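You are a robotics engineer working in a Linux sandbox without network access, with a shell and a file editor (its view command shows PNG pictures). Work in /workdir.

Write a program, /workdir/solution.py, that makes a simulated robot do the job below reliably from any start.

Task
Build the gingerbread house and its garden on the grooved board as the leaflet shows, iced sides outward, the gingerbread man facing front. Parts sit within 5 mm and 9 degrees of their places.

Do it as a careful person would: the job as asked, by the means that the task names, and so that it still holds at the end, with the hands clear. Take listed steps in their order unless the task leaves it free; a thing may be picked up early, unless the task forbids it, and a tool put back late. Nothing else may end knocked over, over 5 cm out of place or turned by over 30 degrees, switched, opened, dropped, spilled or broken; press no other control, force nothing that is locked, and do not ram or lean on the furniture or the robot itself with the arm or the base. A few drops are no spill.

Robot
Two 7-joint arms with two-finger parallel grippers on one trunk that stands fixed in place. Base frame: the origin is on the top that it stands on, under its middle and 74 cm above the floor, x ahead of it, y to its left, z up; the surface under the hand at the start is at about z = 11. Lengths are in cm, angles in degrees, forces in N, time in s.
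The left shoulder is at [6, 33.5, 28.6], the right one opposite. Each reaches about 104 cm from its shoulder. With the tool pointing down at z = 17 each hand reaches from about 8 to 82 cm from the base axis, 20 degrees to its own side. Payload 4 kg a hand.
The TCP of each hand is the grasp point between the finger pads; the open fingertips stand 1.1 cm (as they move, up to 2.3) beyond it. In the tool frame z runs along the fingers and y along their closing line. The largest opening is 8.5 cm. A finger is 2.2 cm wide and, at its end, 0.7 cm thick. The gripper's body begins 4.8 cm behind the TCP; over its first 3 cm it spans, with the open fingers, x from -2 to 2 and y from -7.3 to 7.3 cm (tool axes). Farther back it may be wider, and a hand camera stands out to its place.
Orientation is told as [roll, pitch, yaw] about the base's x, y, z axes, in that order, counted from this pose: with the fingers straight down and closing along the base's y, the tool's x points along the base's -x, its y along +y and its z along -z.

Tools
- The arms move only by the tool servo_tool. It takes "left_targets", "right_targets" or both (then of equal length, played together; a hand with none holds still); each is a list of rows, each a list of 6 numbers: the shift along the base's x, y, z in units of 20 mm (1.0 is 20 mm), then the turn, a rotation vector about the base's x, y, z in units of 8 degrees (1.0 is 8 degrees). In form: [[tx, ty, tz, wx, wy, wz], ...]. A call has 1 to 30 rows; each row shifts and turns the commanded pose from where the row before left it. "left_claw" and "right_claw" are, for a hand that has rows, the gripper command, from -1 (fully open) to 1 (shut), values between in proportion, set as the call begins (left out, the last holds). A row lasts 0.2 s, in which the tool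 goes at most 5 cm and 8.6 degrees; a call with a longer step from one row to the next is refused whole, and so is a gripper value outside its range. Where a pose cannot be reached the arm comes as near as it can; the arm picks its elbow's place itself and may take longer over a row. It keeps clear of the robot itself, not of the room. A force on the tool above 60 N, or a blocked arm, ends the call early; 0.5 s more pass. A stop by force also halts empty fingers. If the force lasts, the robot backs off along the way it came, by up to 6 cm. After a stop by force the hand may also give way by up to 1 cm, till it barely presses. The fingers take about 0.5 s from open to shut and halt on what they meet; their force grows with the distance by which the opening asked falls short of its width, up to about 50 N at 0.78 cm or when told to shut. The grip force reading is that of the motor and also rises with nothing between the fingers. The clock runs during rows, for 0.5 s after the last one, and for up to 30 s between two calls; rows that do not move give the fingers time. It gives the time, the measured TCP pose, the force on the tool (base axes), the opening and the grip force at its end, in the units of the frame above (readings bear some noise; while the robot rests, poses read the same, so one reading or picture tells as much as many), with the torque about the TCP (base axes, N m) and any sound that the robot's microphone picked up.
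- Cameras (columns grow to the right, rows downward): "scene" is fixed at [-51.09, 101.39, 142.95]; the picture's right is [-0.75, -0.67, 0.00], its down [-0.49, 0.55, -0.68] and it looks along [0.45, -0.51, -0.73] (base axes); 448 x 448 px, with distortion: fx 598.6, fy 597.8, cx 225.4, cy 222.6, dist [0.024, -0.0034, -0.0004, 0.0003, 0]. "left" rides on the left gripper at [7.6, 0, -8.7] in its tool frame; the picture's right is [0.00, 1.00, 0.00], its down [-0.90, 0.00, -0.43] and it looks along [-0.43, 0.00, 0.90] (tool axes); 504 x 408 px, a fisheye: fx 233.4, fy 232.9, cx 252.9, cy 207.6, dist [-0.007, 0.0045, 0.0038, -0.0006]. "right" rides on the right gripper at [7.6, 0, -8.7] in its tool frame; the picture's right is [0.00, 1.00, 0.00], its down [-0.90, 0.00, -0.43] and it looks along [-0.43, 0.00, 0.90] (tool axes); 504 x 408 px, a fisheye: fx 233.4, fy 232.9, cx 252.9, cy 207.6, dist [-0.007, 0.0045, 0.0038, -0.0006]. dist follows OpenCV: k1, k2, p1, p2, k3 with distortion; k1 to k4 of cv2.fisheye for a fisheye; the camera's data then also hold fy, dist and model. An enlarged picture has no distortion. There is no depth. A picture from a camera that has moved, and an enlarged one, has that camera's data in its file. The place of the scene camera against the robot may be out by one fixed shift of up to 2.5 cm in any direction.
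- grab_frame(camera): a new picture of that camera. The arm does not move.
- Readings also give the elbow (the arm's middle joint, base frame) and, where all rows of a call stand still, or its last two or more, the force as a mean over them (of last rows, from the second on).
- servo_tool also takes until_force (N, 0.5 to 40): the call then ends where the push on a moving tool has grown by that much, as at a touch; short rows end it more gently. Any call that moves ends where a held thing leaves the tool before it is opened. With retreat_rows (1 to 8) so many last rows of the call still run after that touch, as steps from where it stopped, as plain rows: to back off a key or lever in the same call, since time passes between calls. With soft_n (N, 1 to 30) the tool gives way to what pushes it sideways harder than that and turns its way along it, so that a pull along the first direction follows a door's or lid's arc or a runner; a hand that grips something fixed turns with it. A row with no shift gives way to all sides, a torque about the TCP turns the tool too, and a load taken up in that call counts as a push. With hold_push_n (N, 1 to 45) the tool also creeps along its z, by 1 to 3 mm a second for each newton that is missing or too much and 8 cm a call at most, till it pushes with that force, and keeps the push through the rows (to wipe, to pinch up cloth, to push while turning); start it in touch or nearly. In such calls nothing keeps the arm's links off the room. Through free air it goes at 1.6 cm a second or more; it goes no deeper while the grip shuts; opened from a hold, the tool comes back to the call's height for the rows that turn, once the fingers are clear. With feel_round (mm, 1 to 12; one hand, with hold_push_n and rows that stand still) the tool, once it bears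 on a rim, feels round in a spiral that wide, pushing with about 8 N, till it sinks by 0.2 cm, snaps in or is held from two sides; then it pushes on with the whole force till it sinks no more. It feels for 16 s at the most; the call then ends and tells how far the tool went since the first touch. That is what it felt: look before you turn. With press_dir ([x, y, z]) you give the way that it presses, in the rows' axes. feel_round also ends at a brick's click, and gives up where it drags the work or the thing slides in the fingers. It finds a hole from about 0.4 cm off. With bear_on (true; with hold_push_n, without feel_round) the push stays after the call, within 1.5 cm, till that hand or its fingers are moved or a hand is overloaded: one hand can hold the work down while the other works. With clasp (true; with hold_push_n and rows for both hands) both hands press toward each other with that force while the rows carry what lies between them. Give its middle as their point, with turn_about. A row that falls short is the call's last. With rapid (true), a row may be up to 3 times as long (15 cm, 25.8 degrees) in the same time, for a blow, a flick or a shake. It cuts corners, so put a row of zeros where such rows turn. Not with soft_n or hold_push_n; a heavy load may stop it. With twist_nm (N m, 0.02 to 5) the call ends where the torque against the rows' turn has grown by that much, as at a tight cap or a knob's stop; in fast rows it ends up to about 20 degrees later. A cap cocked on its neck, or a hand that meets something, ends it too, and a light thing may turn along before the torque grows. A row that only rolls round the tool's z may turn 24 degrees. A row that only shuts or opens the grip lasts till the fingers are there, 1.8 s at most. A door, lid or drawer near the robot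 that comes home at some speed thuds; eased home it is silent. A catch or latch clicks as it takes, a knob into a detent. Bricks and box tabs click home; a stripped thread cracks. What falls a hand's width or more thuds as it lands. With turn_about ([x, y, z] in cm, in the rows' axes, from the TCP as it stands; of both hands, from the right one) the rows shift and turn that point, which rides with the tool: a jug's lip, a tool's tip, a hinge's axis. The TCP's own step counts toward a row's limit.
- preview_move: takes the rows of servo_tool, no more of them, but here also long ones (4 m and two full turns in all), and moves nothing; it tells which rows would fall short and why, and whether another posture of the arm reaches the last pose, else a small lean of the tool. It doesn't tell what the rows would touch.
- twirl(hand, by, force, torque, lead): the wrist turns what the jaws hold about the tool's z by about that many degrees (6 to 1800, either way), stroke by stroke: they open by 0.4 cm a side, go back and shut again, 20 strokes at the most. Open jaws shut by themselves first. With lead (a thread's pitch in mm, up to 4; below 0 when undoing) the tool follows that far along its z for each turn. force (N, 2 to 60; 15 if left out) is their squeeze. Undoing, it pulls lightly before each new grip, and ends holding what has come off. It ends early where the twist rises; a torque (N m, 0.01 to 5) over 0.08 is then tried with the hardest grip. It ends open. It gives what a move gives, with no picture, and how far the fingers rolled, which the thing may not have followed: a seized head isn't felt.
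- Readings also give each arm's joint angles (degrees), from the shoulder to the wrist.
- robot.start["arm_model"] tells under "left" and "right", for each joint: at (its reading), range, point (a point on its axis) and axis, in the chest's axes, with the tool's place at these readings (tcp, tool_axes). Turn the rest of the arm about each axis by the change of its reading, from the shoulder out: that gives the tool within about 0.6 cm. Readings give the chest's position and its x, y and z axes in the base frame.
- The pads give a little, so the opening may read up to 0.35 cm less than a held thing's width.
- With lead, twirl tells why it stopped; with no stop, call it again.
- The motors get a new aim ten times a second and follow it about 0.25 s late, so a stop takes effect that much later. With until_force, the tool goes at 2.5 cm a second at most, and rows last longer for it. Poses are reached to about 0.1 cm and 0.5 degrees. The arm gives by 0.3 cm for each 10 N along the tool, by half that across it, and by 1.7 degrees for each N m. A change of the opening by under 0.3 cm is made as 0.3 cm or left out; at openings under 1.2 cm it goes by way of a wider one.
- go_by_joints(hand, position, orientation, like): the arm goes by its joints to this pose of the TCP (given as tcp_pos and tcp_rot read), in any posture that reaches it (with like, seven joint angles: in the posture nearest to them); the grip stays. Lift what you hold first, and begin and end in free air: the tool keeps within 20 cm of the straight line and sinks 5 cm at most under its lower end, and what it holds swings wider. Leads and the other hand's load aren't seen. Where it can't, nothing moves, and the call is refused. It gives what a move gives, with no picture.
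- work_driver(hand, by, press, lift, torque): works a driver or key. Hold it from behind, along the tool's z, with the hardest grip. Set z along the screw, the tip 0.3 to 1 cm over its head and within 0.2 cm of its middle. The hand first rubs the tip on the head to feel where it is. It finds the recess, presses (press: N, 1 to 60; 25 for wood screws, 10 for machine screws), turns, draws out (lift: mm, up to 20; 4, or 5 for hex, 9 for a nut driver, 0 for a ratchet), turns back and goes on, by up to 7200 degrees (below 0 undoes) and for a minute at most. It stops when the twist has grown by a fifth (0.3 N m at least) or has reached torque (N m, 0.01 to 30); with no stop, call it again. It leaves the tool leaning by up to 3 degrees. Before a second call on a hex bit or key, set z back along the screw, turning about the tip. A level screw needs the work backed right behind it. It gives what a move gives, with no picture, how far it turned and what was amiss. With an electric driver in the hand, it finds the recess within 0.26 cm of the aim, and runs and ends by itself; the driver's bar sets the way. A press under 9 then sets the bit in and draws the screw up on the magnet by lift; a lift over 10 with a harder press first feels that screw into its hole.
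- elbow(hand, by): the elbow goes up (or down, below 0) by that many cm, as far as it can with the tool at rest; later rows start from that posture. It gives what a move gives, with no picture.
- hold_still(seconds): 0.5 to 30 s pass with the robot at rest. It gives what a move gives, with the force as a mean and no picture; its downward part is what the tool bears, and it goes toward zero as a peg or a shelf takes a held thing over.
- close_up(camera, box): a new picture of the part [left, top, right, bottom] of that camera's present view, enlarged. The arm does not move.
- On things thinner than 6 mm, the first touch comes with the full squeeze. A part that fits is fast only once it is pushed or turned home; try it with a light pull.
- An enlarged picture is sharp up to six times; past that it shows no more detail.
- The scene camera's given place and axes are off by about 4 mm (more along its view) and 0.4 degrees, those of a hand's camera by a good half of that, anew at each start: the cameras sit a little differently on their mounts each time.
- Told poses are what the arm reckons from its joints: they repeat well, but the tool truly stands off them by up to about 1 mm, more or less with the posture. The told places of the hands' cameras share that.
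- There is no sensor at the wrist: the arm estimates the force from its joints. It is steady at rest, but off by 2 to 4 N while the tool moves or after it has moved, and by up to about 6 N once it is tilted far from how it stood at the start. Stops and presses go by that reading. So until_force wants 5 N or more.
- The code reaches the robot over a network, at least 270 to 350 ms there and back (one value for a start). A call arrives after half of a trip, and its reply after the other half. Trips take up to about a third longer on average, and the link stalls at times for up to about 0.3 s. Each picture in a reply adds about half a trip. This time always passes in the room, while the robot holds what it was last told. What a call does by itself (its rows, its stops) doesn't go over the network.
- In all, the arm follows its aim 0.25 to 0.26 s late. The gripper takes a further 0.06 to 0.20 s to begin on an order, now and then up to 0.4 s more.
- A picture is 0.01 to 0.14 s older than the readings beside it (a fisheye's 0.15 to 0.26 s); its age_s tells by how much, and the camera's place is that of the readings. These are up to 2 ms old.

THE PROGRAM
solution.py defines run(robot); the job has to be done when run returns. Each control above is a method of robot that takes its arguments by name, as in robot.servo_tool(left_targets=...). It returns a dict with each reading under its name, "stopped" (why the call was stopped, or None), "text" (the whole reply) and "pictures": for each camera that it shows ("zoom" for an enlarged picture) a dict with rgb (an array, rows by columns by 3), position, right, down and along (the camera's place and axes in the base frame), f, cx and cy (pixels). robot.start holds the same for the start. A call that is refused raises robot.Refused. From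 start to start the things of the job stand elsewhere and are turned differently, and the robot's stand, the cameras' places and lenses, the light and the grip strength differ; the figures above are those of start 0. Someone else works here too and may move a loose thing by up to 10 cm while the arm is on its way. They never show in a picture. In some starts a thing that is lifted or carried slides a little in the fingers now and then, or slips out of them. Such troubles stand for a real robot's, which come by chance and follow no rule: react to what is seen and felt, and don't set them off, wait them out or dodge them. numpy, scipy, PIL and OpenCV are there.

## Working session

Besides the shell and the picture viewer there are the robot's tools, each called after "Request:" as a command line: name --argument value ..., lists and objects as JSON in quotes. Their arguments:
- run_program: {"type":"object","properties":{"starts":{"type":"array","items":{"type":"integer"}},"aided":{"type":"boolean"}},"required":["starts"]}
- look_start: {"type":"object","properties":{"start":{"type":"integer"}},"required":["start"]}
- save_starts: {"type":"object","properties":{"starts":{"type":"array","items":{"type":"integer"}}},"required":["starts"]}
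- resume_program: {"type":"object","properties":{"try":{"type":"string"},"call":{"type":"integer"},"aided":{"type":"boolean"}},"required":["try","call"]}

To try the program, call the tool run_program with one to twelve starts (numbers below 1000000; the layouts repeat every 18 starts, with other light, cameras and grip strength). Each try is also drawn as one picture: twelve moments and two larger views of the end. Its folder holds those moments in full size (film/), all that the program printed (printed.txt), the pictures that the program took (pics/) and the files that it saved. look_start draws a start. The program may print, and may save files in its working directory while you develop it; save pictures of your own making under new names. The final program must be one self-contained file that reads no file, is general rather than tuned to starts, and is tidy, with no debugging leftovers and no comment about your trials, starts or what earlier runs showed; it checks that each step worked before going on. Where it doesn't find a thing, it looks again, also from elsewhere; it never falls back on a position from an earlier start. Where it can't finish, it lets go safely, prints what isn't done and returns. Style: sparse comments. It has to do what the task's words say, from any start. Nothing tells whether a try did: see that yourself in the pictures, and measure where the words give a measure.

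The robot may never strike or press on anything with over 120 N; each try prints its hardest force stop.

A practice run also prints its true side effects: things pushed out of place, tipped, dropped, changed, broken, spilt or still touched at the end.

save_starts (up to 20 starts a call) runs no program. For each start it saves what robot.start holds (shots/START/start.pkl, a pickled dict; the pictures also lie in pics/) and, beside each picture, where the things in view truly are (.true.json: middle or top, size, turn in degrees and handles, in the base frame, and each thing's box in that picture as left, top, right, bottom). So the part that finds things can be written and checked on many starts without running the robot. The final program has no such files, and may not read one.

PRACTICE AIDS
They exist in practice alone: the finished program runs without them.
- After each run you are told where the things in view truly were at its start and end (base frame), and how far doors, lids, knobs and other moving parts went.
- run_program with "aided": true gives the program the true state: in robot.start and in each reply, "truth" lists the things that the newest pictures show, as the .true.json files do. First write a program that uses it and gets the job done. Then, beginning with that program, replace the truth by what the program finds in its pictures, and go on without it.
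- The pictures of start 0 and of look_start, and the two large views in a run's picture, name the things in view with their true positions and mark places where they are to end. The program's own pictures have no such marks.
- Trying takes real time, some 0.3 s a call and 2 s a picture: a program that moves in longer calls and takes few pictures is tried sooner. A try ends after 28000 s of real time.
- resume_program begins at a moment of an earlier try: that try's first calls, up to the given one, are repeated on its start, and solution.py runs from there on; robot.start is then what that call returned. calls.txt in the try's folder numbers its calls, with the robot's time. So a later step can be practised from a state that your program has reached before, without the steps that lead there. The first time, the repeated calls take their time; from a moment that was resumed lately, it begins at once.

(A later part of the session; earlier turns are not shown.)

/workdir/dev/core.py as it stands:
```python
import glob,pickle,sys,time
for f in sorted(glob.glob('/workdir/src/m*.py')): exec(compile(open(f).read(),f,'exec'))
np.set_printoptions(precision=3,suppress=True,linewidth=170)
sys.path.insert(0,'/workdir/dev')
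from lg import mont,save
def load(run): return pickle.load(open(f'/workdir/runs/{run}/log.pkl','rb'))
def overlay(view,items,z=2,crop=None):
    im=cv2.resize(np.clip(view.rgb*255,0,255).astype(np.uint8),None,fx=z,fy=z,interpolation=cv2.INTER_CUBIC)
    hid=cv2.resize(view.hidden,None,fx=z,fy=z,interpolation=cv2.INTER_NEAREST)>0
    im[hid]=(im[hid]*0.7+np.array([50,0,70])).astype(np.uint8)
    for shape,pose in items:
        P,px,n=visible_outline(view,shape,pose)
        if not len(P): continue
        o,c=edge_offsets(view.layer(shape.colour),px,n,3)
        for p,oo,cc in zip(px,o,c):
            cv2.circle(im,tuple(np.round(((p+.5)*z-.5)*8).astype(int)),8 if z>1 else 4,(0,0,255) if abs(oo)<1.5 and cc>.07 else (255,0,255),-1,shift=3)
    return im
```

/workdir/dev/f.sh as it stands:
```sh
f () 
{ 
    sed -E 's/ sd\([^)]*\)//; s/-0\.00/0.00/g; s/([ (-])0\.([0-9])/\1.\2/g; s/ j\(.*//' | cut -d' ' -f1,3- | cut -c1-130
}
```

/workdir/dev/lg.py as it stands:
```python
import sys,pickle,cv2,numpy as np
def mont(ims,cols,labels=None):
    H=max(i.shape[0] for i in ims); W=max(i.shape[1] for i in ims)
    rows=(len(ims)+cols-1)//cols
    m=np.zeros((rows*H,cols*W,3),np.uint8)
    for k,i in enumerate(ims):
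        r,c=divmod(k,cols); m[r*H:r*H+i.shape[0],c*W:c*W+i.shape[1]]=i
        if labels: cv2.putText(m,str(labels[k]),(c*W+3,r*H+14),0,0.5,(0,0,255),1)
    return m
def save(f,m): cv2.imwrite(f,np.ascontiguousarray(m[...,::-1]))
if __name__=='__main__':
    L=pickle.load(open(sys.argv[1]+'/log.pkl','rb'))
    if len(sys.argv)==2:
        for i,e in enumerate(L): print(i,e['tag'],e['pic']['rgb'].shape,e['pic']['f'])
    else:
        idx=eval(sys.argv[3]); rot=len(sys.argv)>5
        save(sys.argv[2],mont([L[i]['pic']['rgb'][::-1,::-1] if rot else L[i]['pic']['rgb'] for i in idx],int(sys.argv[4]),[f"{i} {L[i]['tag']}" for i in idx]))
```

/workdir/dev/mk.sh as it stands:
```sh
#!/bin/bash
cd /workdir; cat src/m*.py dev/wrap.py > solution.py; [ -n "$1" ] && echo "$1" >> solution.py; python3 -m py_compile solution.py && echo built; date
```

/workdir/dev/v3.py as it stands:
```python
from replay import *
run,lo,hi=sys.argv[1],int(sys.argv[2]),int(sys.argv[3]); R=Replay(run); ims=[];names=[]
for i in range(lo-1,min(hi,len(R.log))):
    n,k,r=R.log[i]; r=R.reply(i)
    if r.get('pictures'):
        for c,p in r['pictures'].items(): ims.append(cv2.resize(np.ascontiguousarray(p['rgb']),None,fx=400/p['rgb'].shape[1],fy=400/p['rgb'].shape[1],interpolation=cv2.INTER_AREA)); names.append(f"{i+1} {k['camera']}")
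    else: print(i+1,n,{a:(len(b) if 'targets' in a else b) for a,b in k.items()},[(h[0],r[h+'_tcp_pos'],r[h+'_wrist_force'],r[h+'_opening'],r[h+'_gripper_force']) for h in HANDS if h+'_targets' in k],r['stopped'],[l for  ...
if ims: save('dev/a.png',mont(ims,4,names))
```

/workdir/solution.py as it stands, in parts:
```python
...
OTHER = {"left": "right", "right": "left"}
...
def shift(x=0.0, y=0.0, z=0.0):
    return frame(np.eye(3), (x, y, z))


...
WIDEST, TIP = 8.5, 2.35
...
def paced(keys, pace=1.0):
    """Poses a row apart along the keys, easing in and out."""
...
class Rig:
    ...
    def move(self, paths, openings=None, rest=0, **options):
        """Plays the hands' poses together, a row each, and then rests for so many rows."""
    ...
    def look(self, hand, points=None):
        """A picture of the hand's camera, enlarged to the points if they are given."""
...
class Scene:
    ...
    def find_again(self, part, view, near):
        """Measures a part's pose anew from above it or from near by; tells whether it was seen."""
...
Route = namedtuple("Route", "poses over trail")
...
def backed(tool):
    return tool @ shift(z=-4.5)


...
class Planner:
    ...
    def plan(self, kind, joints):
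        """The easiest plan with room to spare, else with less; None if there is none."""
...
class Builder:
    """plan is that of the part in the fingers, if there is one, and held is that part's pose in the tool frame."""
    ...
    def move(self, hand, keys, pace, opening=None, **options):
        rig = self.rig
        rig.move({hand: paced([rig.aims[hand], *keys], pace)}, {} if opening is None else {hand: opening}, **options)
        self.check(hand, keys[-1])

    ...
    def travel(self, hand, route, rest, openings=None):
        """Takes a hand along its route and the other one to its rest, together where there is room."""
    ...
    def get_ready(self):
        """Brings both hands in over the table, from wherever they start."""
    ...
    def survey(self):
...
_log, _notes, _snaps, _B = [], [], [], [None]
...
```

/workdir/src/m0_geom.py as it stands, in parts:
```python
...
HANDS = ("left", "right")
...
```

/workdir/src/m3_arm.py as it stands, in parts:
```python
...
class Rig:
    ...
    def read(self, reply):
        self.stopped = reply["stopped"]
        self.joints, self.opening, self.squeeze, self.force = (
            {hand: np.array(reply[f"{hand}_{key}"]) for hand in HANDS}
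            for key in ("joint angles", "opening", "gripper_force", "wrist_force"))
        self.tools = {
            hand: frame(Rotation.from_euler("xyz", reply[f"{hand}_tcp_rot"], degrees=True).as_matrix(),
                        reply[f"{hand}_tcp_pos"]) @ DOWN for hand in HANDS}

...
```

```bash
cd /workdir; python3 dev/v3.py 014_start2 133 149 | cut -c1-260; source dev/f.sh; for s in 0 3 11 17 12 16; do echo "--- $s"; sed -n '/== roof/,/== chimney/p' runs/014_start$s/notes.txt | grep -E "plan|grip" | head -8 | f; done
```

```text
133 servo_tool {'left_targets': 5, 'left_claw': 0.19529411764705884} [('l', [18.68, 60.15, 7.73], [1.4, 0.7, -0.2], 3.39, 0.0)] None []
135 servo_tool {'left_targets': 5} [('l', [18.16, 59.3, 3.31], [1.4, 2.7, 1.9], 3.39, 0.1)] None []
136 servo_tool {'left_targets': 2, 'left_claw': 0.5388235294117647} [('l', [18.16, 59.3, 3.33], [1.6, 2.7, 1.9], 1.83, 40.3)] None []
137 servo_tool {'left_targets': 4} [('l', [18.14, 59.28, 3.63], [0.6, 2.4, 0.9], 2.0, 0.1)] stopped in row 1 (left hand): the held thing left the tool; the commanded pose is now the measured one []
138 servo_tool {'left_targets': 6, 'left_claw': 1.0} [('l', [18.69, 60.03, 17.61], [1.0, 1.4, -0.7], 1.16, 53.7)] None []
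140 servo_tool {'left_targets': 5, 'left_claw': 0.19529411764705884} [('l', [18.66, 60.05, 7.78], [0.1, 1.2, 0.2], 3.39, 0.0)] None ['heard: thud']
142 servo_tool {'left_targets': 13, 'right_targets': 13, 'right_claw': 1.0, 'left_claw': -1.0} [('l', [26.32, 25.93, 33.22], [0.5, 3.3, 0.5], 8.53, 0.1), ('r', [35.4, -37.31, 17.57], [0.6, 0.1, -1.2], 0.0, 43.1)] None []
144 servo_tool {'right_targets': 5, 'right_claw': 0.19529411764705884} [('r', [35.47, -37.19, 7.77], [-0.1, 0.8, -1.3], 3.39, 0.1)] None []
146 servo_tool {'right_targets': 5} [('r', [34.59, -36.75, 3.32], [-0.5, -0.9, -0.6], 3.39, 0.0)] None []
147 servo_tool {'right_targets': 2, 'right_claw': 0.5388235294117647} [('r', [34.6, -36.76, 3.35], [-0.6, -0.9, -0.8], 1.91, 0.1)] stopped in row 2 (right hand): the held thing left the tool; the commanded pose is now the measured one []
148 servo_tool {'right_targets': 3} [('r', [34.6, -36.77, 3.35], [-0.5, -0.9, -0.7], 1.91, 0.0)] None []
149 servo_tool {'right_targets': 1, 'right_claw': 0.19529411764705884} [('r', [34.6, -36.76, 3.35], [-0.5, -1.0, -0.8], 3.39, 0.0)] None []
--- 0
127 plan == roof right g(.0 .0 3.3) z(.00 .00 -1.00) at (63 -32) to (3.5 4.5)
134 grip 2.12 4.6N F(-1.4 -.5 -.4) 
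148 plan == roof left g(-.0 -.4 3.4) z(.00 .21 -.98) at (36 49) to (-3.5 4.5)
154 grip 2.12 5.8N F(1.4 2.3 1.0) stopped in row 2 (left hand): the held thing left the tool; the commanded pose is now the measur
155 grip 2.09 5.6N F(1.4 2.4 1.1) 
169 plan == chimney right g(-.0 .0 5.1) z(.00 .00 -1.00) at (39 -43) to (.0 7.5)
--- 3
149 plan == roof left g(-.0 -.0 3.3) z(.00 .00 -1.00) at (34 59) to (-3.5 4.5)
155 grip 2.00 .2N F(.6 .2 .1) stopped in row 2 (left hand): the held thing left the tool; the commanded pose is now the measured o
156 grip 2.03 1.5N F(.6 .2 .1) 
158 grip 2.00 3.6N F(.7 .1 .1) 
171 plan == roof right g(.5 -.8 3.4) z(-.23 .39 -.89) at (23 -38) to (3.5 4.5)
177 grip 2.03 3.2N F(-1.7 .8 1.0) stopped in row 2 (right hand): the held thing left the tool; the commanded pose is now the measu
178 grip 2.00 2.7N F(-1.7 .7 .8) 
199 plan == chimney right g(-.0 .0 5.1) z(.00 .00 -1.00) at (60 -26) to (.0 7.5)
--- 11
175 plan == roof left g(.1 -.4 3.4) z(-.05 .20 -.98) at (21 53) to (-3.5 4.5)
182 grip 1.99 2.8N F(.3 -.2 .1) stopped in row 2 (left hand): the held thing left the tool; the commanded pose is now the measured
183 grip 1.99 2.6N F(.4 -.1 -.2) 
196 plan == roof right g(-.5 -.5 3.4) z(.24 .24 -.94) at (22 -45) to (3.5 4.5)
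202 grip 3.00 2.4N F(.5 1.8 1.0) 
203 grip 1.99 2.4N F(.6 1.8 .8) stopped in row 1 (right hand): the held thing left the tool; the commanded pose is now the measure
217 plan == chimney right g(.6 -.0 4.9) z(-.50 .00 -.87) at (11 -21) to (.0 7.5)
--- 17
215 plan == roof right g(-.0 -.0 3.3) z(.00 .00 -1.00) at (43 -40) to (3.5 4.5)
222 grip 2.11 3.9N F(1.1 2.3 .1) 
237 plan == roof left g(.0 .0 3.3) z(.00 .00 -1.00) at (43 54) to (-3.5 4.5)
243 grip 2.11 4.0N F(1.4 1.9 .8) 
257 plan == chimney left g(.0 .0 5.0) z(.00 .00 -1.00) at (4 -17) to (.0 7.5)
--- 12
162 plan == roof left g(.2 .3 3.4) z(-.10 -.18 -.98) at (26 51) to (-3.5 4.5)
169 grip 2.03 4.5N F(.3 -.6 .0) 
170 plan == roof left g(.2 .3 3.4) z(-.10 -.18 -.98) at (26 51) to (-3.5 4.5)
174 plan == roof right g(.7 .7 3.4) z(-.32 -.32 -.89) at (19 -27) to (3.5 4.5)
180 grip 1.99 2.9N F(-.4 -.6 .3) stopped in row 2 (right hand): the held thing left the tool; the commanded pose is now the measur
181 grip 1.99 3.3N F(-.3 -.7 .2) 
219 plan == roof left g(.2 .3 3.4) z(-.10 -.18 -.98) at (26 51) to (-3.5 4.5)
226 plan == roof left g(.2 .3 3.4) z(-.10 -.18 -.98) at (26 51) to (-3.5 4.5)
--- 16
127 plan == roof right g(.0 .4 3.4) z(.00 -.21 -.98) at (18 -56) to (3.5 4.5)
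134 grip 1.96 .7N F(.2 .4 -2.0) stopped in row 2 (right hand): the held thing left the tool; the commanded pose is now the measure
135 grip 1.96 1.2N F(.5 .4 -2.1) 
137 grip 2.00 .9N F(.1 .3 -2.0) 
139 grip 1.96 2.7N F(.2 .4 -2.1) 
153 plan == roof left g(-.0 -.9 3.4) z(.00 .45 -.89) at (22 36) to (-3.5 4.5)
159 grip 1.84 43.7N F(.3 1.5 -1.5) 
160 plan == roof left g(-.0 -.9 3.4) z(.00 .45 -.89) at (22 36) to (-3.5 4.5)
```

View /workdir/dev/a.png

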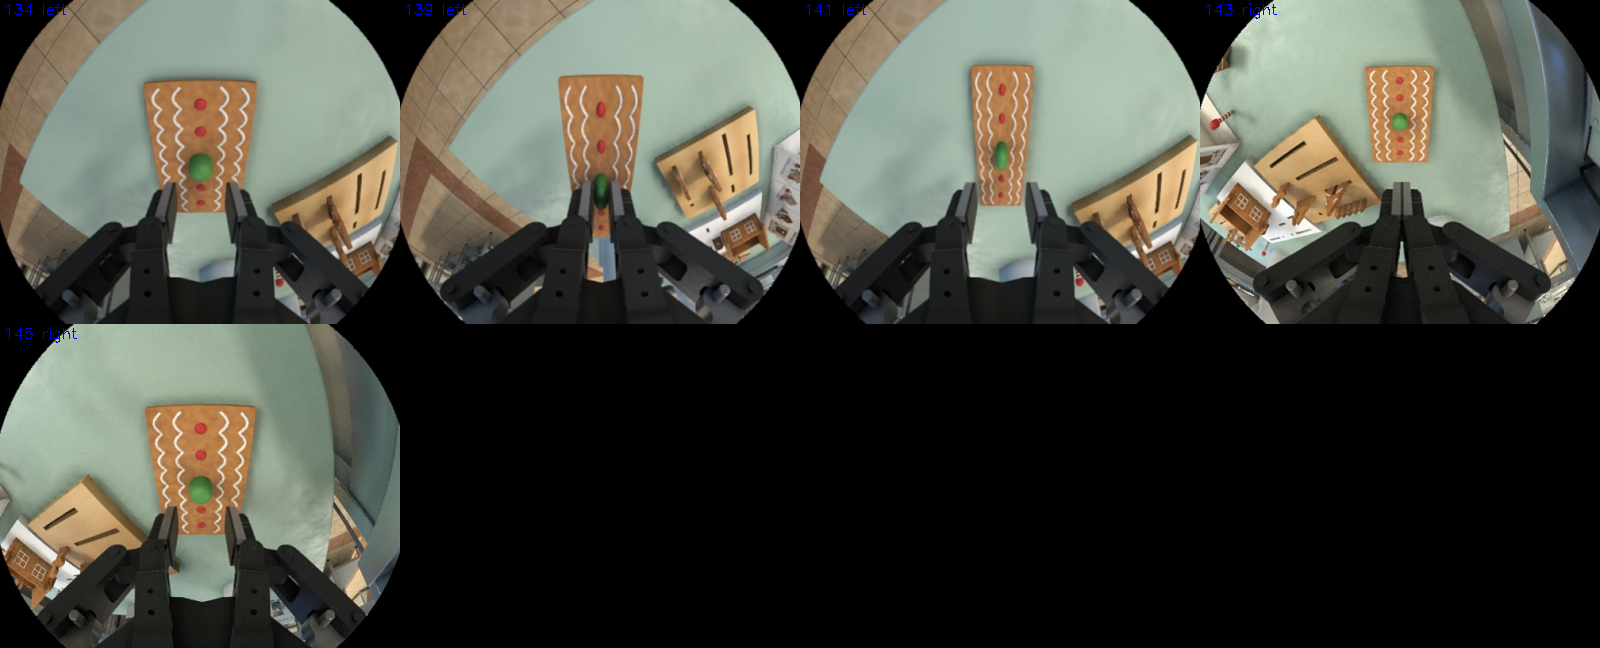

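```bash
cd /workdir; cat > dev/g1.py <<'E'
from core import *
lo,hi=float(sys.argv[2]),float(sys.argv[3])
for d in sorted(glob.glob(f'runs/{sys.argv[1]}*')):
    try: L=pickle.load(open(d+'/log.pkl','rb'))['log']
    except Exception: continue
    last={}
    for i,(n,k,r) in enumerate(L):
        if n!='servo_tool' or 'refused' in r: continue
        for h in HANDS:
            c=k.get(h+'_claw')
            if c is not None and lo<(1-c)/2*8.5<hi and last and last[h+'_opening']>(1-c)/2*8.5+.5 and not np.any(k[h+'_targets']):
                R=Rotation.from_euler('xyz',r[h+'_tcp_rot'],degrees=True).as_matrix()
                print(d[5:].replace('_start','.'),i+1,h[0],f"ask{(1-c)/2*8.5:.2f} z{r[h+'_tcp_pos'][2]:.2f} l{np.degrees(np.arccos(R[2,2])):.0f} r{np.degrees(np.arcsin(R[2,1])):.1f} dF{r[h+'_wrist_force'][2]-last[h+'_wrist_force'][2]:.1f} Fz{last[h+'_wrist_force'][2]:.1f}-{prev[h+'_wrist_force'][2]:.1f} {last[h+'_opening']:.2f}>{r[h+'_opening']:.2f} {r[h+'_gripper_force']:.1f}N t{r['time_s']-last['time_s']:.1f}",'LEFT' if r['stopped'] else '')
        prev,last=last,r
E
python3 dev/g1.py '01[234]' 1.8 2.05
```

```text
013.0 146 r ask1.92 z3.27 l0 r-0.1 dF0.4 Fz1.1-0.7 3.47>2.09 6.6N t1.5 
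013.0 170 l ask1.92 z3.37 l12 r-0.2 dF-0.3 Fz0.7--1.2 3.47>2.09 6.5N t1.5 
013.10 144 l ask1.92 z3.33 l12 r0.3 dF0.4 Fz1.6--1.2 3.48>2.09 5.6N t1.5 
013.10 168 r ask1.92 z3.39 l20 r0.1 dF0.1 Fz1.4--1.0 3.48>2.09 6.1N t1.7 
013.10 311 r ask1.80 z8.18 l0 r0.3 dF0.3 Fz0.4-1.2 3.41>2.00 7.8N t1.8 
013.11 130 l ask1.92 z3.32 l12 r0.3 dF0.5 Fz0.8-0.5 3.48>2.07 6.5N t1.5 
013.11 154 r ask1.92 z3.43 l20 r0.0 dF0.3 Fz1.4--0.2 3.48>2.03 6.2N t1.4 
013.11 296 r ask1.80 z8.23 l0 r0.2 dF0.3 Fz2.1-0.9 3.40>1.99 7.7N t1.6 
013.2 142 l ask1.92 z3.38 l12 r0.1 dF0.2 Fz1.5-1.7 3.48>2.09 6.0N t1.4 
013.2 166 r ask1.92 z3.36 l12 r0.1 dF0.1 Fz-1.3--0.9 3.48>2.09 6.6N t1.5 
013.3 144 l ask1.92 z3.27 l0 r-0.1 dF0.4 Fz0.8-0.5 3.48>2.08 7.3N t1.6 
013.3 168 r ask1.92 z3.40 l27 r-0.3 dF0.0 Fz-0.8--0.9 3.48>2.03 6.9N t1.4 
013.5 144 l ask1.92 z3.45 l12 r0.0 dF1.5 Fz1.5-0.2 3.49>2.08 6.3N t1.4 
013.5 168 r ask1.92 z3.39 l27 r-0.1 dF-0.9 Fz1.7-0.6 3.49>2.08 6.4N t1.7 
013.5 312 r ask1.80 z8.11 l0 r0.4 dF0.0 Fz1.3-0.8 3.40>1.99 8.0N t1.6 
013.8 141 l ask1.92 z3.37 l12 r-0.2 dF0.2 Fz0.7-0.1 3.48>2.08 5.8N t1.7 
013.8 165 r ask1.92 z3.40 l20 r0.1 dF-0.1 Fz-0.7--0.5 3.48>2.08 6.0N t1.4 
013.8 308 r ask1.80 z8.21 l0 r0.1 dF0.1 Fz0.3-0.0 3.41>2.00 6.7N t1.4 
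014.0 134 r ask1.96 z3.33 l0 r0.0 dF-0.1 Fz-0.3-0.9 3.40>2.12 4.6N t2.1 
014.0 154 l ask1.96 z3.41 l12 r0.2 dF0.1 Fz0.9-0.1 3.40>2.12 5.8N t2.2 LEFT
014.0 295 r ask1.90 z8.18 l0 r0.0 dF0.3 Fz1.0-1.2 3.28>2.00 5.0N t1.7 
014.1 151 l ask1.96 z3.38 l12 r0.0 dF-1.6 Fz1.7--1.6 3.40>2.00 0.0N t2.2 LEFT
014.1 154 l ask1.94 z3.39 l12 r0.0 dF-0.1 Fz0.2-0.1 3.40>1.91 1.5N t1.5 
014.1 156 l ask1.91 z3.39 l12 r0.0 dF-0.1 Fz0.2-0.1 3.45>1.96 0.4N t1.4 
014.1 158 l ask1.87 z3.38 l12 r0.0 dF-0.2 Fz0.2-0.1 3.45>1.91 2.7N t1.5 
014.1 177 r ask1.96 z3.42 l27 r0.1 dF1.5 Fz3.5-2.5 3.40>1.96 48.0N t1.4 
014.11 182 l ask1.96 z3.34 l12 r0.0 dF0.1 Fz0.0-1.4 3.40>1.99 2.8N t2.1 LEFT
014.11 202 r ask1.96 z3.44 l20 r-0.1 dF0.0 Fz1.0-0.8 3.40>3.00 2.4N t1.9 
014.11 403 r ask1.90 z8.17 l0 r-0.1 dF0.4 Fz0.5-1.3 3.29>1.99 4.9N t1.4 
014.12 169 l ask1.96 z3.34 l12 r0.0 dF0.0 Fz0.0-0.1 3.39>2.03 4.5N t2.3 
014.12 180 r ask1.96 z3.45 l27 r0.3 dF0.1 Fz0.2-0.6 3.39>1.99 2.9N t2.4 LEFT
014.16 134 r ask1.96 z3.34 l12 r-0.3 dF-0.9 Fz-1.1--0.3 3.40>1.96 0.7N t2.1 LEFT
014.16 137 r ask1.94 z3.33 l12 r-0.3 dF0.0 Fz-2.0--2.1 3.44>2.00 0.9N t1.5 
014.16 139 r ask1.91 z3.33 l12 r-0.3 dF0.0 Fz-2.1--2.0 3.37>1.96 2.7N t1.4 
014.16 159 l ask1.96 z3.39 l27 r0.0 dF-0.3 Fz-1.2--3.8 3.40>1.84 43.7N t1.5 
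014.17 222 r ask1.96 z3.31 l0 r0.1 dF0.2 Fz-0.1-0.5 3.40>2.11 3.9N t1.5 
014.17 243 l ask1.96 z3.24 l0 r-0.1 dF0.1 Fz0.7-0.7 3.40>2.11 4.0N t1.4 
014.2 136 l ask1.96 z3.33 l12 r0.0 dF0.0 Fz1.9--0.2 3.39>1.83 40.3N t1.4 
014.2 147 r ask1.96 z3.35 l12 r0.1 dF-0.2 Fz-0.6--1.3 3.39>1.91 0.1N t2.0 LEFT
014.2 150 r ask1.94 z3.35 l12 r0.1 dF0.0 Fz-0.8--0.7 3.39>1.91 0.1N t1.5 
014.2 152 r ask1.91 z3.35 l12 r0.1 dF0.1 Fz-0.8--0.8 3.39>1.91 0.0N t1.4 
014.2 154 r ask1.87 z3.35 l12 r0.1 dF0.0 Fz-0.7--0.7 3.39>1.91 0.1N t1.4 
014.3 155 l ask1.96 z3.22 l0 r-0.2 dF-0.3 Fz0.4--0.1 3.41>2.00 0.2N t1.9 LEFT
014.3 158 l ask1.94 z3.21 l0 r-0.1 dF-0.1 Fz0.2-0.1 3.41>2.00 3.6N t1.4 
014.3 177 r ask1.96 z3.44 l27 r-0.1 dF0.2 Fz0.8--0.4 3.41>2.03 3.2N t2.0 LEFT
014.3 344 r ask1.90 z8.24 l0 r0.0 dF0.1 Fz0.9-0.7 3.28>2.03 5.4N t1.4 
014.9 134 l ask1.96 z3.35 l27 r0.0 dF-0.2 Fz-0.1--0.4 3.40>1.99 0.1N t2.1 LEFT
014.9 137 l ask1.94 z3.35 l27 r0.0 dF-0.1 Fz-0.3--0.3 3.40>1.99 0.0N t1.4 
014.9 139 l ask1.91 z3.35 l27 r0.0 dF0.2 Fz-0.4--0.4 3.40>1.95 2.0N t1.5 
```

```bash
cd /workdir; python3 dev/v3.py 013_start2 138 143 | cut -c1-200; python3 dev/v3.py 014_start1 146 152 | cut -c1-200; grep -n -A16 "def grip" dev/old013/m6_job.py; python3 - <<'E'
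import pickle
L=pickle.load(open('/workdir/runs/014_start2/log.pkl','rb'))['log']
print(L[135][2]['text']); print(L[135][1])
L=pickle.load(open('/workdir/runs/013_start2/log.pkl','rb'))['log']
print(L[141][2]['text']); print(L[141][1])
E
```

```text
138 servo_tool {'left_targets': 17, 'left_claw': 1.0} [('l', [34.92, 37.75, 17.6], [0.7, 0.6, -1.2], 0.0, 43.6)] None []
139 servo_tool {'left_targets': 16} [('l', [18.56, 59.91, 17.6], [1.6, 1.1, 1.7], 0.0, 43.6)] None []
141 servo_tool {'left_targets': 8, 'left_claw': 0.17176470588235293} [('l', [18.14, 59.31, 3.38], [-0.7, 2.0, 1.5], 3.48, 0.1)] None []
142 servo_tool {'left_targets': 2, 'left_claw': 0.548235294117647} [('l', [18.11, 59.32, 3.38], [-1.1, 2.1, 1.7], 2.09, 6.0)] None []
143 servo_tool {'left_targets': 22} [('l', [23.49, 8.37, 24.81], [1.1, 1.1, -0.6], 2.09, 6.4)] None []
146 servo_tool {'left_targets': 27, 'left_claw': 1.0} [('l', [15.76, 65.41, 17.61], [-0.5, -1.4, -0.4], 0.0, 43.1)] None []
148 servo_tool {'left_targets': 5, 'left_claw': 0.19529411764705884} [('l', [16.04, 65.58, 7.81], [-0.9, -1.6, -1.6], 3.4, 0.1)] None []
150 servo_tool {'left_targets': 5} [('l', [14.95, 65.61, 3.36], [0.9, -2.1, 1.7], 3.4, 0.1)] None []
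151 servo_tool {'left_targets': 2, 'left_claw': 0.5388235294117647} [('l', [14.96, 65.58, 3.38], [0.4, -2.0, 0.1], 2.0, 0.0)] stopped in row 2 (left hand): the held thing left the tool; the commanded 
152 servo_tool {'left_targets': 3} [('l', [14.96, 65.58, 3.38], [0.6, -1.8, 0.1], 2.0, 0.0)] None []
98:    def grip(self, hand, grasp):
99-        """Closes the fingers just enough to hold a biscuit without crushing it."""
100-        for less in (0.0, 0.06, 0.12, 0.18):
101-            self.move({}, {hand: grasp.ask - less}, rest=2)
102-            report("grip", hand, grasp)
103-            if self.rig.squeeze[hand] > 2.0:
104-                return
105-            if grasp.width == THICK:
106-                break
107-            self.move({}, {hand: grasp.wide}, rest=1)
108-        raise Trouble("nothing between the fingers")
109-
110-    def fetch(self, kind):
111-        """Picks up a part of that kind and brings it to the station."""
112-        rig, planner = self.rig, self.planner
113-        for _ in range(4):
114-            chosen = planner.plan(kind, rig.joints)
time_s: 221.3
left_tcp_pos: [18.16, 59.3, 3.33]
left_tcp_rot: [0.0, -11.9, -124.4]
left_wrist_force: [1.6, 2.7, 1.9]
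left_mean force: [1.66, 2.74, 1.89]
left_moment: [-0.21, 0.26, 0.11]
left_opening: 1.83
left_gripper_force: 40.3
left_joint angles: [-39.2, 38.5, 34.0, 125.2, -29.8, 37.4, 39.9]
left_elbow: [26.11, 50.21, 61.31]
right_tcp_pos: [26.26, -9.26, 33.18]
right_tcp_rot: [0.0, -34.9, 98.7]
right_wrist_force: [1.4, 0.8, -1.8]
right_mean force: [1.47, 0.84, -1.79]
right_moment: [0.18, 0.04, 0.21]
right_opening: 8.53
right_gripper_force: 0.1
right_joint angles: [-0.8, -7.2, -13.6, 119.0, -39.2, 70.3, -79.6]
right_elbow: [0.59, -33.5, 70.28]
left joints allow a turn about the tool's z of: [240.0, -260.0]
chest position: [0.03, 0.02, 28.57]
chest axes: [[1.0, 0.0, 0.0], [0.0, 1.0, 0.0], [0.0, 0.0, 1.0]]
{'left_targets': [[0.0, 0.0, 0.0, 0.0, 0.0, 0.0], [0.0, 0.0, 0.0, 0.0, 0.0, 0.0]], 'left_claw': 0.5388235294117647}
time_s: 224.1
left_tcp_pos: [18.11, 59.32, 3.38]
left_tcp_rot: [0.1, -12.1, -124.4]
left_wrist_force: [-1.1, 2.1, 1.7]
left_mean force: [-0.92, 2.02, 1.65]
left_moment: [0.03, -0.21, 0.17]
left_opening: 2.09
left_gripper_force: 6.0
left_joint angles: [-42.1, 37.6, 30.1, 124.9, -26.1, 36.6, 36.1]
left_elbow: [24.81, 50.9, 61.71]
right_tcp_pos: [26.41, -9.21, 33.18]
right_tcp_rot: [0.2, -35.1, 98.7]
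right_wrist_force: [1.0, 1.4, -2.2]
right_mean force: [0.94, 1.46, -2.23]
right_moment: [0.15, 0.05, 0.24]
right_opening: 8.53
right_gripper_force: 0.2
right_joint angles: [-0.8, -6.8, -13.6, 118.8, -39.3, 70.3, -79.5]
right_elbow: [0.91, -33.51, 70.3]
left joints allow a turn about the tool's z of: [240.0, -260.0]
chest position: [0.03, 0.02, 28.57]
chest axes: [[1.0, 0.0, 0.0], [0.0, 1.0, 0.0], [0.0, 0.0, 1.0]]
{'left_targets': [[0.0, 0.0, 0.0, 0.0, 0.0, 0.0], [0.0, 0.0, 0.0, 0.0, 0.0, 0.0]], 'left_claw': 0.548235294117647}
```

```bash
cd /workdir; python3 dev/g1.py '01[34]' 1.3 1.7 | cut -c1-100; python3 dev/g1.py '01[34]' 2.3 4.1 | cut -c1-100;  python3 dev/g1.py '014' 0.3 0.9 | awk '{print $10,$11,$13}' | sed 's/.*>//' | sort | uniq -c | awk '{printf "%s:%s/%s%s ",$1,$2,$3,$4}'
```

```text
013.10 382 l ask1.48 z6.60 l0 r0.0 dF0.2 Fz2.1-0.7 3.08>1.67 4.4N t2.2 
013.10 406 r ask1.48 z6.47 l15 r0.0 dF0.5 Fz0.4--0.4 3.08>2.24 0.1N t2.2 
013.10 408 r ask1.42 z6.46 l15 r0.0 dF0.1 Fz1.0-0.9 3.08>1.67 7.2N t1.6 
013.11 364 r ask1.48 z6.60 l0 r0.0 dF0.4 Fz0.2-0.4 3.08>1.67 4.0N t1.5 
013.11 387 l ask1.48 z6.60 l0 r0.1 dF0.2 Fz1.2--0.7 3.08>1.67 4.6N t1.6 
013.5 384 l ask1.48 z6.53 l15 r0.0 dF-0.2 Fz1.1-1.5 3.09>2.48 0.1N t2.4 
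013.5 386 l ask1.42 z6.52 l15 r0.0 dF0.1 Fz1.0-0.9 3.09>1.64 8.4N t2.0 
013.5 410 r ask1.48 z6.56 l15 r0.4 dF0.9 Fz0.4-0.0 3.09>1.68 10.3N t2.6 LEFT
013.8 380 r ask1.48 z6.50 l15 r-0.0 dF-0.2 Fz-0.2--0.6 3.07>1.64 4.0N t1.4 
013.8 404 l ask1.48 z6.37 l30 r-0.0 dF0.1 Fz0.2-0.0 3.07>1.64 4.3N t1.4 
014.0 367 l ask1.55 z6.49 l15 r0.2 dF0.4 Fz0.3--0.3 3.01>1.67 1.0N t1.4 
014.0 369 l ask1.53 z6.48 l15 r0.2 dF0.0 Fz0.3-0.7 3.04>1.67 3.0N t1.5 
014.0 393 l ask1.55 z6.35 l30 r-0.3 dF0.2 Fz1.8-0.7 3.01>1.67 1.9N t1.6 
014.11 485 r ask1.55 z6.58 l0 r-0.3 dF0.4 Fz3.0-0.0 3.00>1.67 1.7N t1.6 
014.11 508 l ask1.55 z6.55 l0 r-0.2 dF-0.2 Fz-0.4-0.2 3.00>1.67 1.6N t1.6 
014.11 510 l ask1.53 z6.55 l0 r-0.2 dF-0.1 Fz-0.3--0.6 3.00>1.67 3.9N t1.4 
014.3 419 r ask1.55 z6.55 l0 r-0.2 dF0.4 Fz0.9-0.7 2.99>1.64 1.5N t1.6 
014.3 421 r ask1.53 z6.55 l0 r-0.2 dF0.1 Fz0.9-1.3 3.04>1.64 4.1N t1.7 
014.3 444 l ask1.55 z6.51 l15 r0.2 dF0.3 Fz0.4--0.9 2.99>1.64 1.1N t1.4 
014.3 446 l ask1.53 z6.50 l15 r0.2 dF0.1 Fz0.5-0.7 2.99>1.64 3.6N t1.4 
013.0 194 r ask2.60 z5.07 l0 r0.2 dF0.0 Fz1.2-0.4 4.16>2.56 0.1N t1.5 
013.0 196 r ask2.54 z5.07 l0 r0.2 dF0.0 Fz1.2-1.2 4.16>2.56 0.0N t1.4 
013.0 198 r ask2.48 z5.06 l0 r0.2 dF0.0 Fz1.2-1.2 4.16>2.48 0.0N t1.7 
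013.0 200 r ask2.42 z5.06 l0 r0.3 dF0.0 Fz1.2-1.2 4.16>2.36 0.1N t1.5 
013.10 192 r ask2.60 z4.95 l15 r0.2 dF0.1 Fz0.6--0.2 4.25>2.75 5.3N t2.0 
013.11 178 r ask2.60 z4.89 l30 r0.0 dF0.5 Fz1.2-0.8 4.20>2.75 5.6N t1.4 
013.2 190 r ask2.60 z5.02 l0 r-0.1 dF-0.3 Fz-0.6--1.6 4.23>2.64 0.0N t1.4 
013.2 192 r ask2.54 z5.02 l0 r-0.1 dF0.0 Fz-0.9--0.9 4.23>2.52 0.1N t1.4 
013.2 194 r ask2.48 z5.02 l0 r-0.1 dF0.0 Fz-0.9--0.9 4.23>2.44 0.0N t1.4 
013.2 196 r ask2.42 z5.02 l0 r-0.1 dF-0.1 Fz-0.8--0.9 4.23>2.44 0.1N t1.7 
013.3 192 r ask2.60 z5.12 l0 r-0.1 dF-0.1 Fz0.6-0.1 4.24>2.60 0.1N t1.4 LEFT
013.5 192 r ask2.60 z4.97 l0 r-0.0 dF-0.1 Fz0.3-0.6 4.24>2.75 7.1N t2.3 
013.8 189 r ask2.60 z5.10 l0 r0.0 dF-0.4 Fz-1.2--1.6 4.24>2.81 5.4N t2.2 
014.0 175 r ask2.71 z5.06 l0 r0.1 dF0.2 Fz-0.4-0.3 4.12>2.75 1.0N t1.6 
014.0 177 r ask2.69 z5.05 l0 r0.1 dF0.0 Fz-0.3--0.2 4.16>2.75 4.0N t1.5 
014.11 253 r ask2.71 z4.89 l30 r0.0 dF0.3 Fz0.4-1.2 4.12>2.79 1.7N t1.5 
014.3 205 r ask2.71 z5.16 l0 r0.0 dF0.3 Fz-0.1-0.3 4.16>2.76 1.0N t1.4 
014.3 207 r ask2.69 z5.06 l0 r0.0 dF-0.1 Fz-0.3-0.2 4.16>2.76 4.1N t1.4 
1:0.66/3.0N 1:0.66/3.1N 2:0.66/3.3N 1:0.67/2.3N 1:0.67/2.7N 1:0.67/2.8N 1:0.67/2.9N 3:0.67/3.1N 2:0.67/3.3N 3:0.67/3.4N 1:0.67/3.8N 1:0.67/4.1N 2:0.68/3.0N 1:0.68/3.1N 6:0.68/3.2N 2:0.68/3.3N 2:0.68/3.4N 3:0.68/3.5N 3:0.68/3.6N 1:0.68/3.7N 4:0.68/3.8N 3:0.68/3.9N 1:0.68/4.0N 4:0.68/4.1N 2:0.68/4.2N 2:0.68/4.3N 1:0.68/4.4N 1:0.68/4.5N 1:0.68/4.6N 1:0.69/3.1N 1:0.69/3.2N 1:0.69/3.5N 2:0.69/3.6N 1:0.70/3.9N 1:0.72/3.7N 1:0.72/3.9N 1:0.73/3.1N 1:0.73/3.8N 
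```

```bash
cd /workdir; grep -n -B1 -A3 '"roof"' dev/old013/m5_plan.py | head -30; grep -n -A14 "def move" dev/old013/m3_arm.py; python3 - <<'E'
import pickle,numpy as np
np.set_printoptions(precision=2,suppress=True,linewidth=200)
L=pickle.load(open('/workdir/runs/014_start2/log.pkl','rb'))['log']
for i in (130,132,134): print(i+1,{k:(np.array(v)[:,:3].round(2).tolist() if 'targ' in k else v) for k,v in L[i][1].items()},L[i][2]['time_s'])
print([t for t in L[133][2]['truth'] if 'roof' in t['name']])
print([t for t in L[138][2]['truth'] if 'roof' in t['name']])
L=pickle.load(open('/workdir/runs/013_start2/log.pkl','rb'))['log']
for i in (140,): print(i+1,{k:(np.array(v)[:,:3].round(2).tolist() if 'targ' in k else v) for k,v in L[i][1].items()})
E
```

```text
42-        add(0.0, 3.9, 1.1, (90, 270), (0, 15, 30, 45), 4.0, 0.5)
43:    elif kind == "roof":
44-        for yaw, (lean, beyond) in itertools.product(range(0, 360, 15), ((0, 0.58), (12, 0.45), (20, 0.33), (27, 0.24))):
45-            add(0.0, 1.55, beyond, [yaw], [lean], 2.12, abs(np.cos(np.radians(yaw))))
46-    return found
--
71-    "door": [groove(-2.2, -3.39, [-90, 90])],
72:    "roof": [slope(-1), slope(1)],
73-    "chimney": [groove(0.0, 7.5, [0, 180], rise=12.0, depth=0.6)],
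74-    "lower tree": [groove(side * 10.6, -4.8, [0, 180]) for side in (-1, 1)],
75-    "upper tree": [groove(side * 10.6, -4.8, [-90, 90], rise=1.3, depth=6.5) for side in (-1, 1)],
123:    def move(self, paths, openings=None, rest=0, **options):
124-        """Plays the hands' poses together, a row each, and then rests for so many rows."""
125-        openings = openings or {}
126-        count = max(map(len, paths.values()), default=0) + rest
127-        rows = {}
128-        for hand in {*paths, *openings}:
129-            poses = [self.tools[hand], *paths.get(hand, [])]
130-            poses += poses[-1:] * (count + 1 - len(poses))
131-            rows[hand] = np.array([stride(a, b) for a, b in zip(poses, poses[1:])]) / np.repeat([2, np.radians(8)], 3)
132-        options.update({f"{hand}_claw": float(1 - 2 * min(gap, WIDEST) / WIDEST) for hand, gap in openings.items()})
133-        for chunk in np.array_split(np.arange(count), -(-count // 30)):
134-            targets = {f"{hand}_targets": rows[hand][chunk].round(5).tolist() for hand in rows}
135-            self.read(self.robot.servo_tool(**targets, **options))
136-            options = {key: value for key, value in options.items() if not key.endswith("claw")}
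137-            if self.stopped:
131 {'left_targets': [[-0.23, 0.97, 0.0], [-0.23, 0.97, 0.0], [-0.34, 0.93, 0.0], [-0.39, 0.92, 0.0], [-0.42, 0.9, 0.0], [-0.53, 0.84, 0.0], [-0.53, 0.84, 0.0], [-0.63, 0.76, 0.0], [-0.66, 0.74, 0.0], [-0.7, 0.7, 0.0], [-0.77, 0.63, 0.0], [-0.77, 0.63, 0.0], [-0.85, 0.51, 0.0], [-0.86, 0.5, 0.0], [-0.43, 0.25, 0.0], [0.0, 0.0, 0.0]]} 214.6
133 {'left_targets': [[0.0, 0.0, -0.81], [0.0, 0.01, -1.63], [0.0, 0.01, -1.63], [0.0, 0.0, -0.81], [0.0, 0.0, 0.0]], 'left_claw': 0.19529411764705884} 217.3
135 {'left_targets': [[-0.02, -0.07, -0.25], [-0.07, -0.1, -0.56], [-0.07, -0.1, -0.56], [-0.07, -0.1, -0.56], [-0.03, -0.05, -0.28]]} 219.9
[{'name': 'roof panel', 'centre': [17.9, 59.1, 1.3], 'size': [8.7, 15.0, 2.6], 'yaw': 146.0, 'tilt': 0, 'foot_top_z': [0.0, 2.6]}]
[{'name': 'roof panel', 'centre': [18.5, 59.8, 15.3], 'size': [8.7, 15.0, 2.6], 'yaw': 146.0, 'tilt': 0, 'foot_top_z': [14.0, 16.6]}]
141 {'left_targets': [[-0.0, 0.0, -0.9], [-0.0, 0.0, -1.8], [-0.0, 0.0, -1.8], [-0.0, 0.0, -0.9], [-0.03, -0.05, -0.29], [-0.07, -0.1, -0.57], [-0.07, -0.1, -0.57], [-0.03, -0.05, -0.29]], 'left_claw': 0.17176470588235293}
```

```bash
cd /workdir; cat > dev/e1.py <<'E'

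def _exp(robot):
    b = Builder(robot); b.get_ready(); b.survey(); rig, scene = b.rig, b.scene
    rng = np.random.default_rng(int(robot.start['left_tcp_pos'][0] * 100))
    P = [(3.52, [1.92]), (3.42, [2.5, 1.94]), (3.42, [1.92]), (3.52, [1.96]), (2.9, [1.94]), (3.42, [1.88])]
    for n in range(2):
        chosen = b.planner.plan('roof', rig.joints)
        if chosen is None: break
        plan, (there, _, rest) = chosen; hand, part, grasp = plan[:3]
        b.travel(hand, Route(there.poses[:there.over], there.over, there.trail[:there.over + 1]), rest, {hand: 0.0, OTHER[hand]: WIDEST})
        scene.find_again(part, rig.look(hand), near=False)
        tool = part.pose @ grasp.pose; out = [f"l{np.degrees(np.arccos(-tool[2,2])):.0f}"]
        for wide, asks in [P[i] for i in rng.permutation(len(P))] + [(3.42, [1.96])] * 2:
            rig.move({hand: paced([rig.aims[hand], backed(tool)], .8)}, {hand: 0.0}, rest=1)
            rig.move({}, {hand: wide}, rest=1)
            rig.move({hand: paced([rig.aims[hand], tool @ shift(y=rng.uniform(-.1, .1))], .3)})
            s = f"[{wide} z{rig.tools[hand][2,3]:.2f}"; bad = False
            for ask in asks:
                t = _log[-1][2]['time_s']; rig.move({}, {hand: ask}, rest=2)
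                s += f" {ask}:{rig.opening[hand]:.2f}/{rig.squeeze[hand]:.1f}/t{_log[-1][2]['time_s']-t:.1f}{'L' if rig.stopped else ''}"
            rig.move({hand: []}, rest=1); s += f" {rig.opening[hand]:.2f}/{rig.squeeze[hand]:.1f}{'L' if rig.stopped else ''}]"
            out.append(s); bad = rig.squeeze[hand] < 1.5 or rig.squeeze[hand] > 20
            rig.move({}, {hand: wide}, rest=1)
            if bad: break
        rig.move({hand: paced([rig.aims[hand], backed(tool), shift(z=8) @ backed(tool)], .8)})
        _notes.append(' '.join(out)); part.kind = 'x'
_run = _exp
E
dev/mk.sh; cat dev/e1.py >> solution.py
```

```text
built
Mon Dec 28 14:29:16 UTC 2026
```

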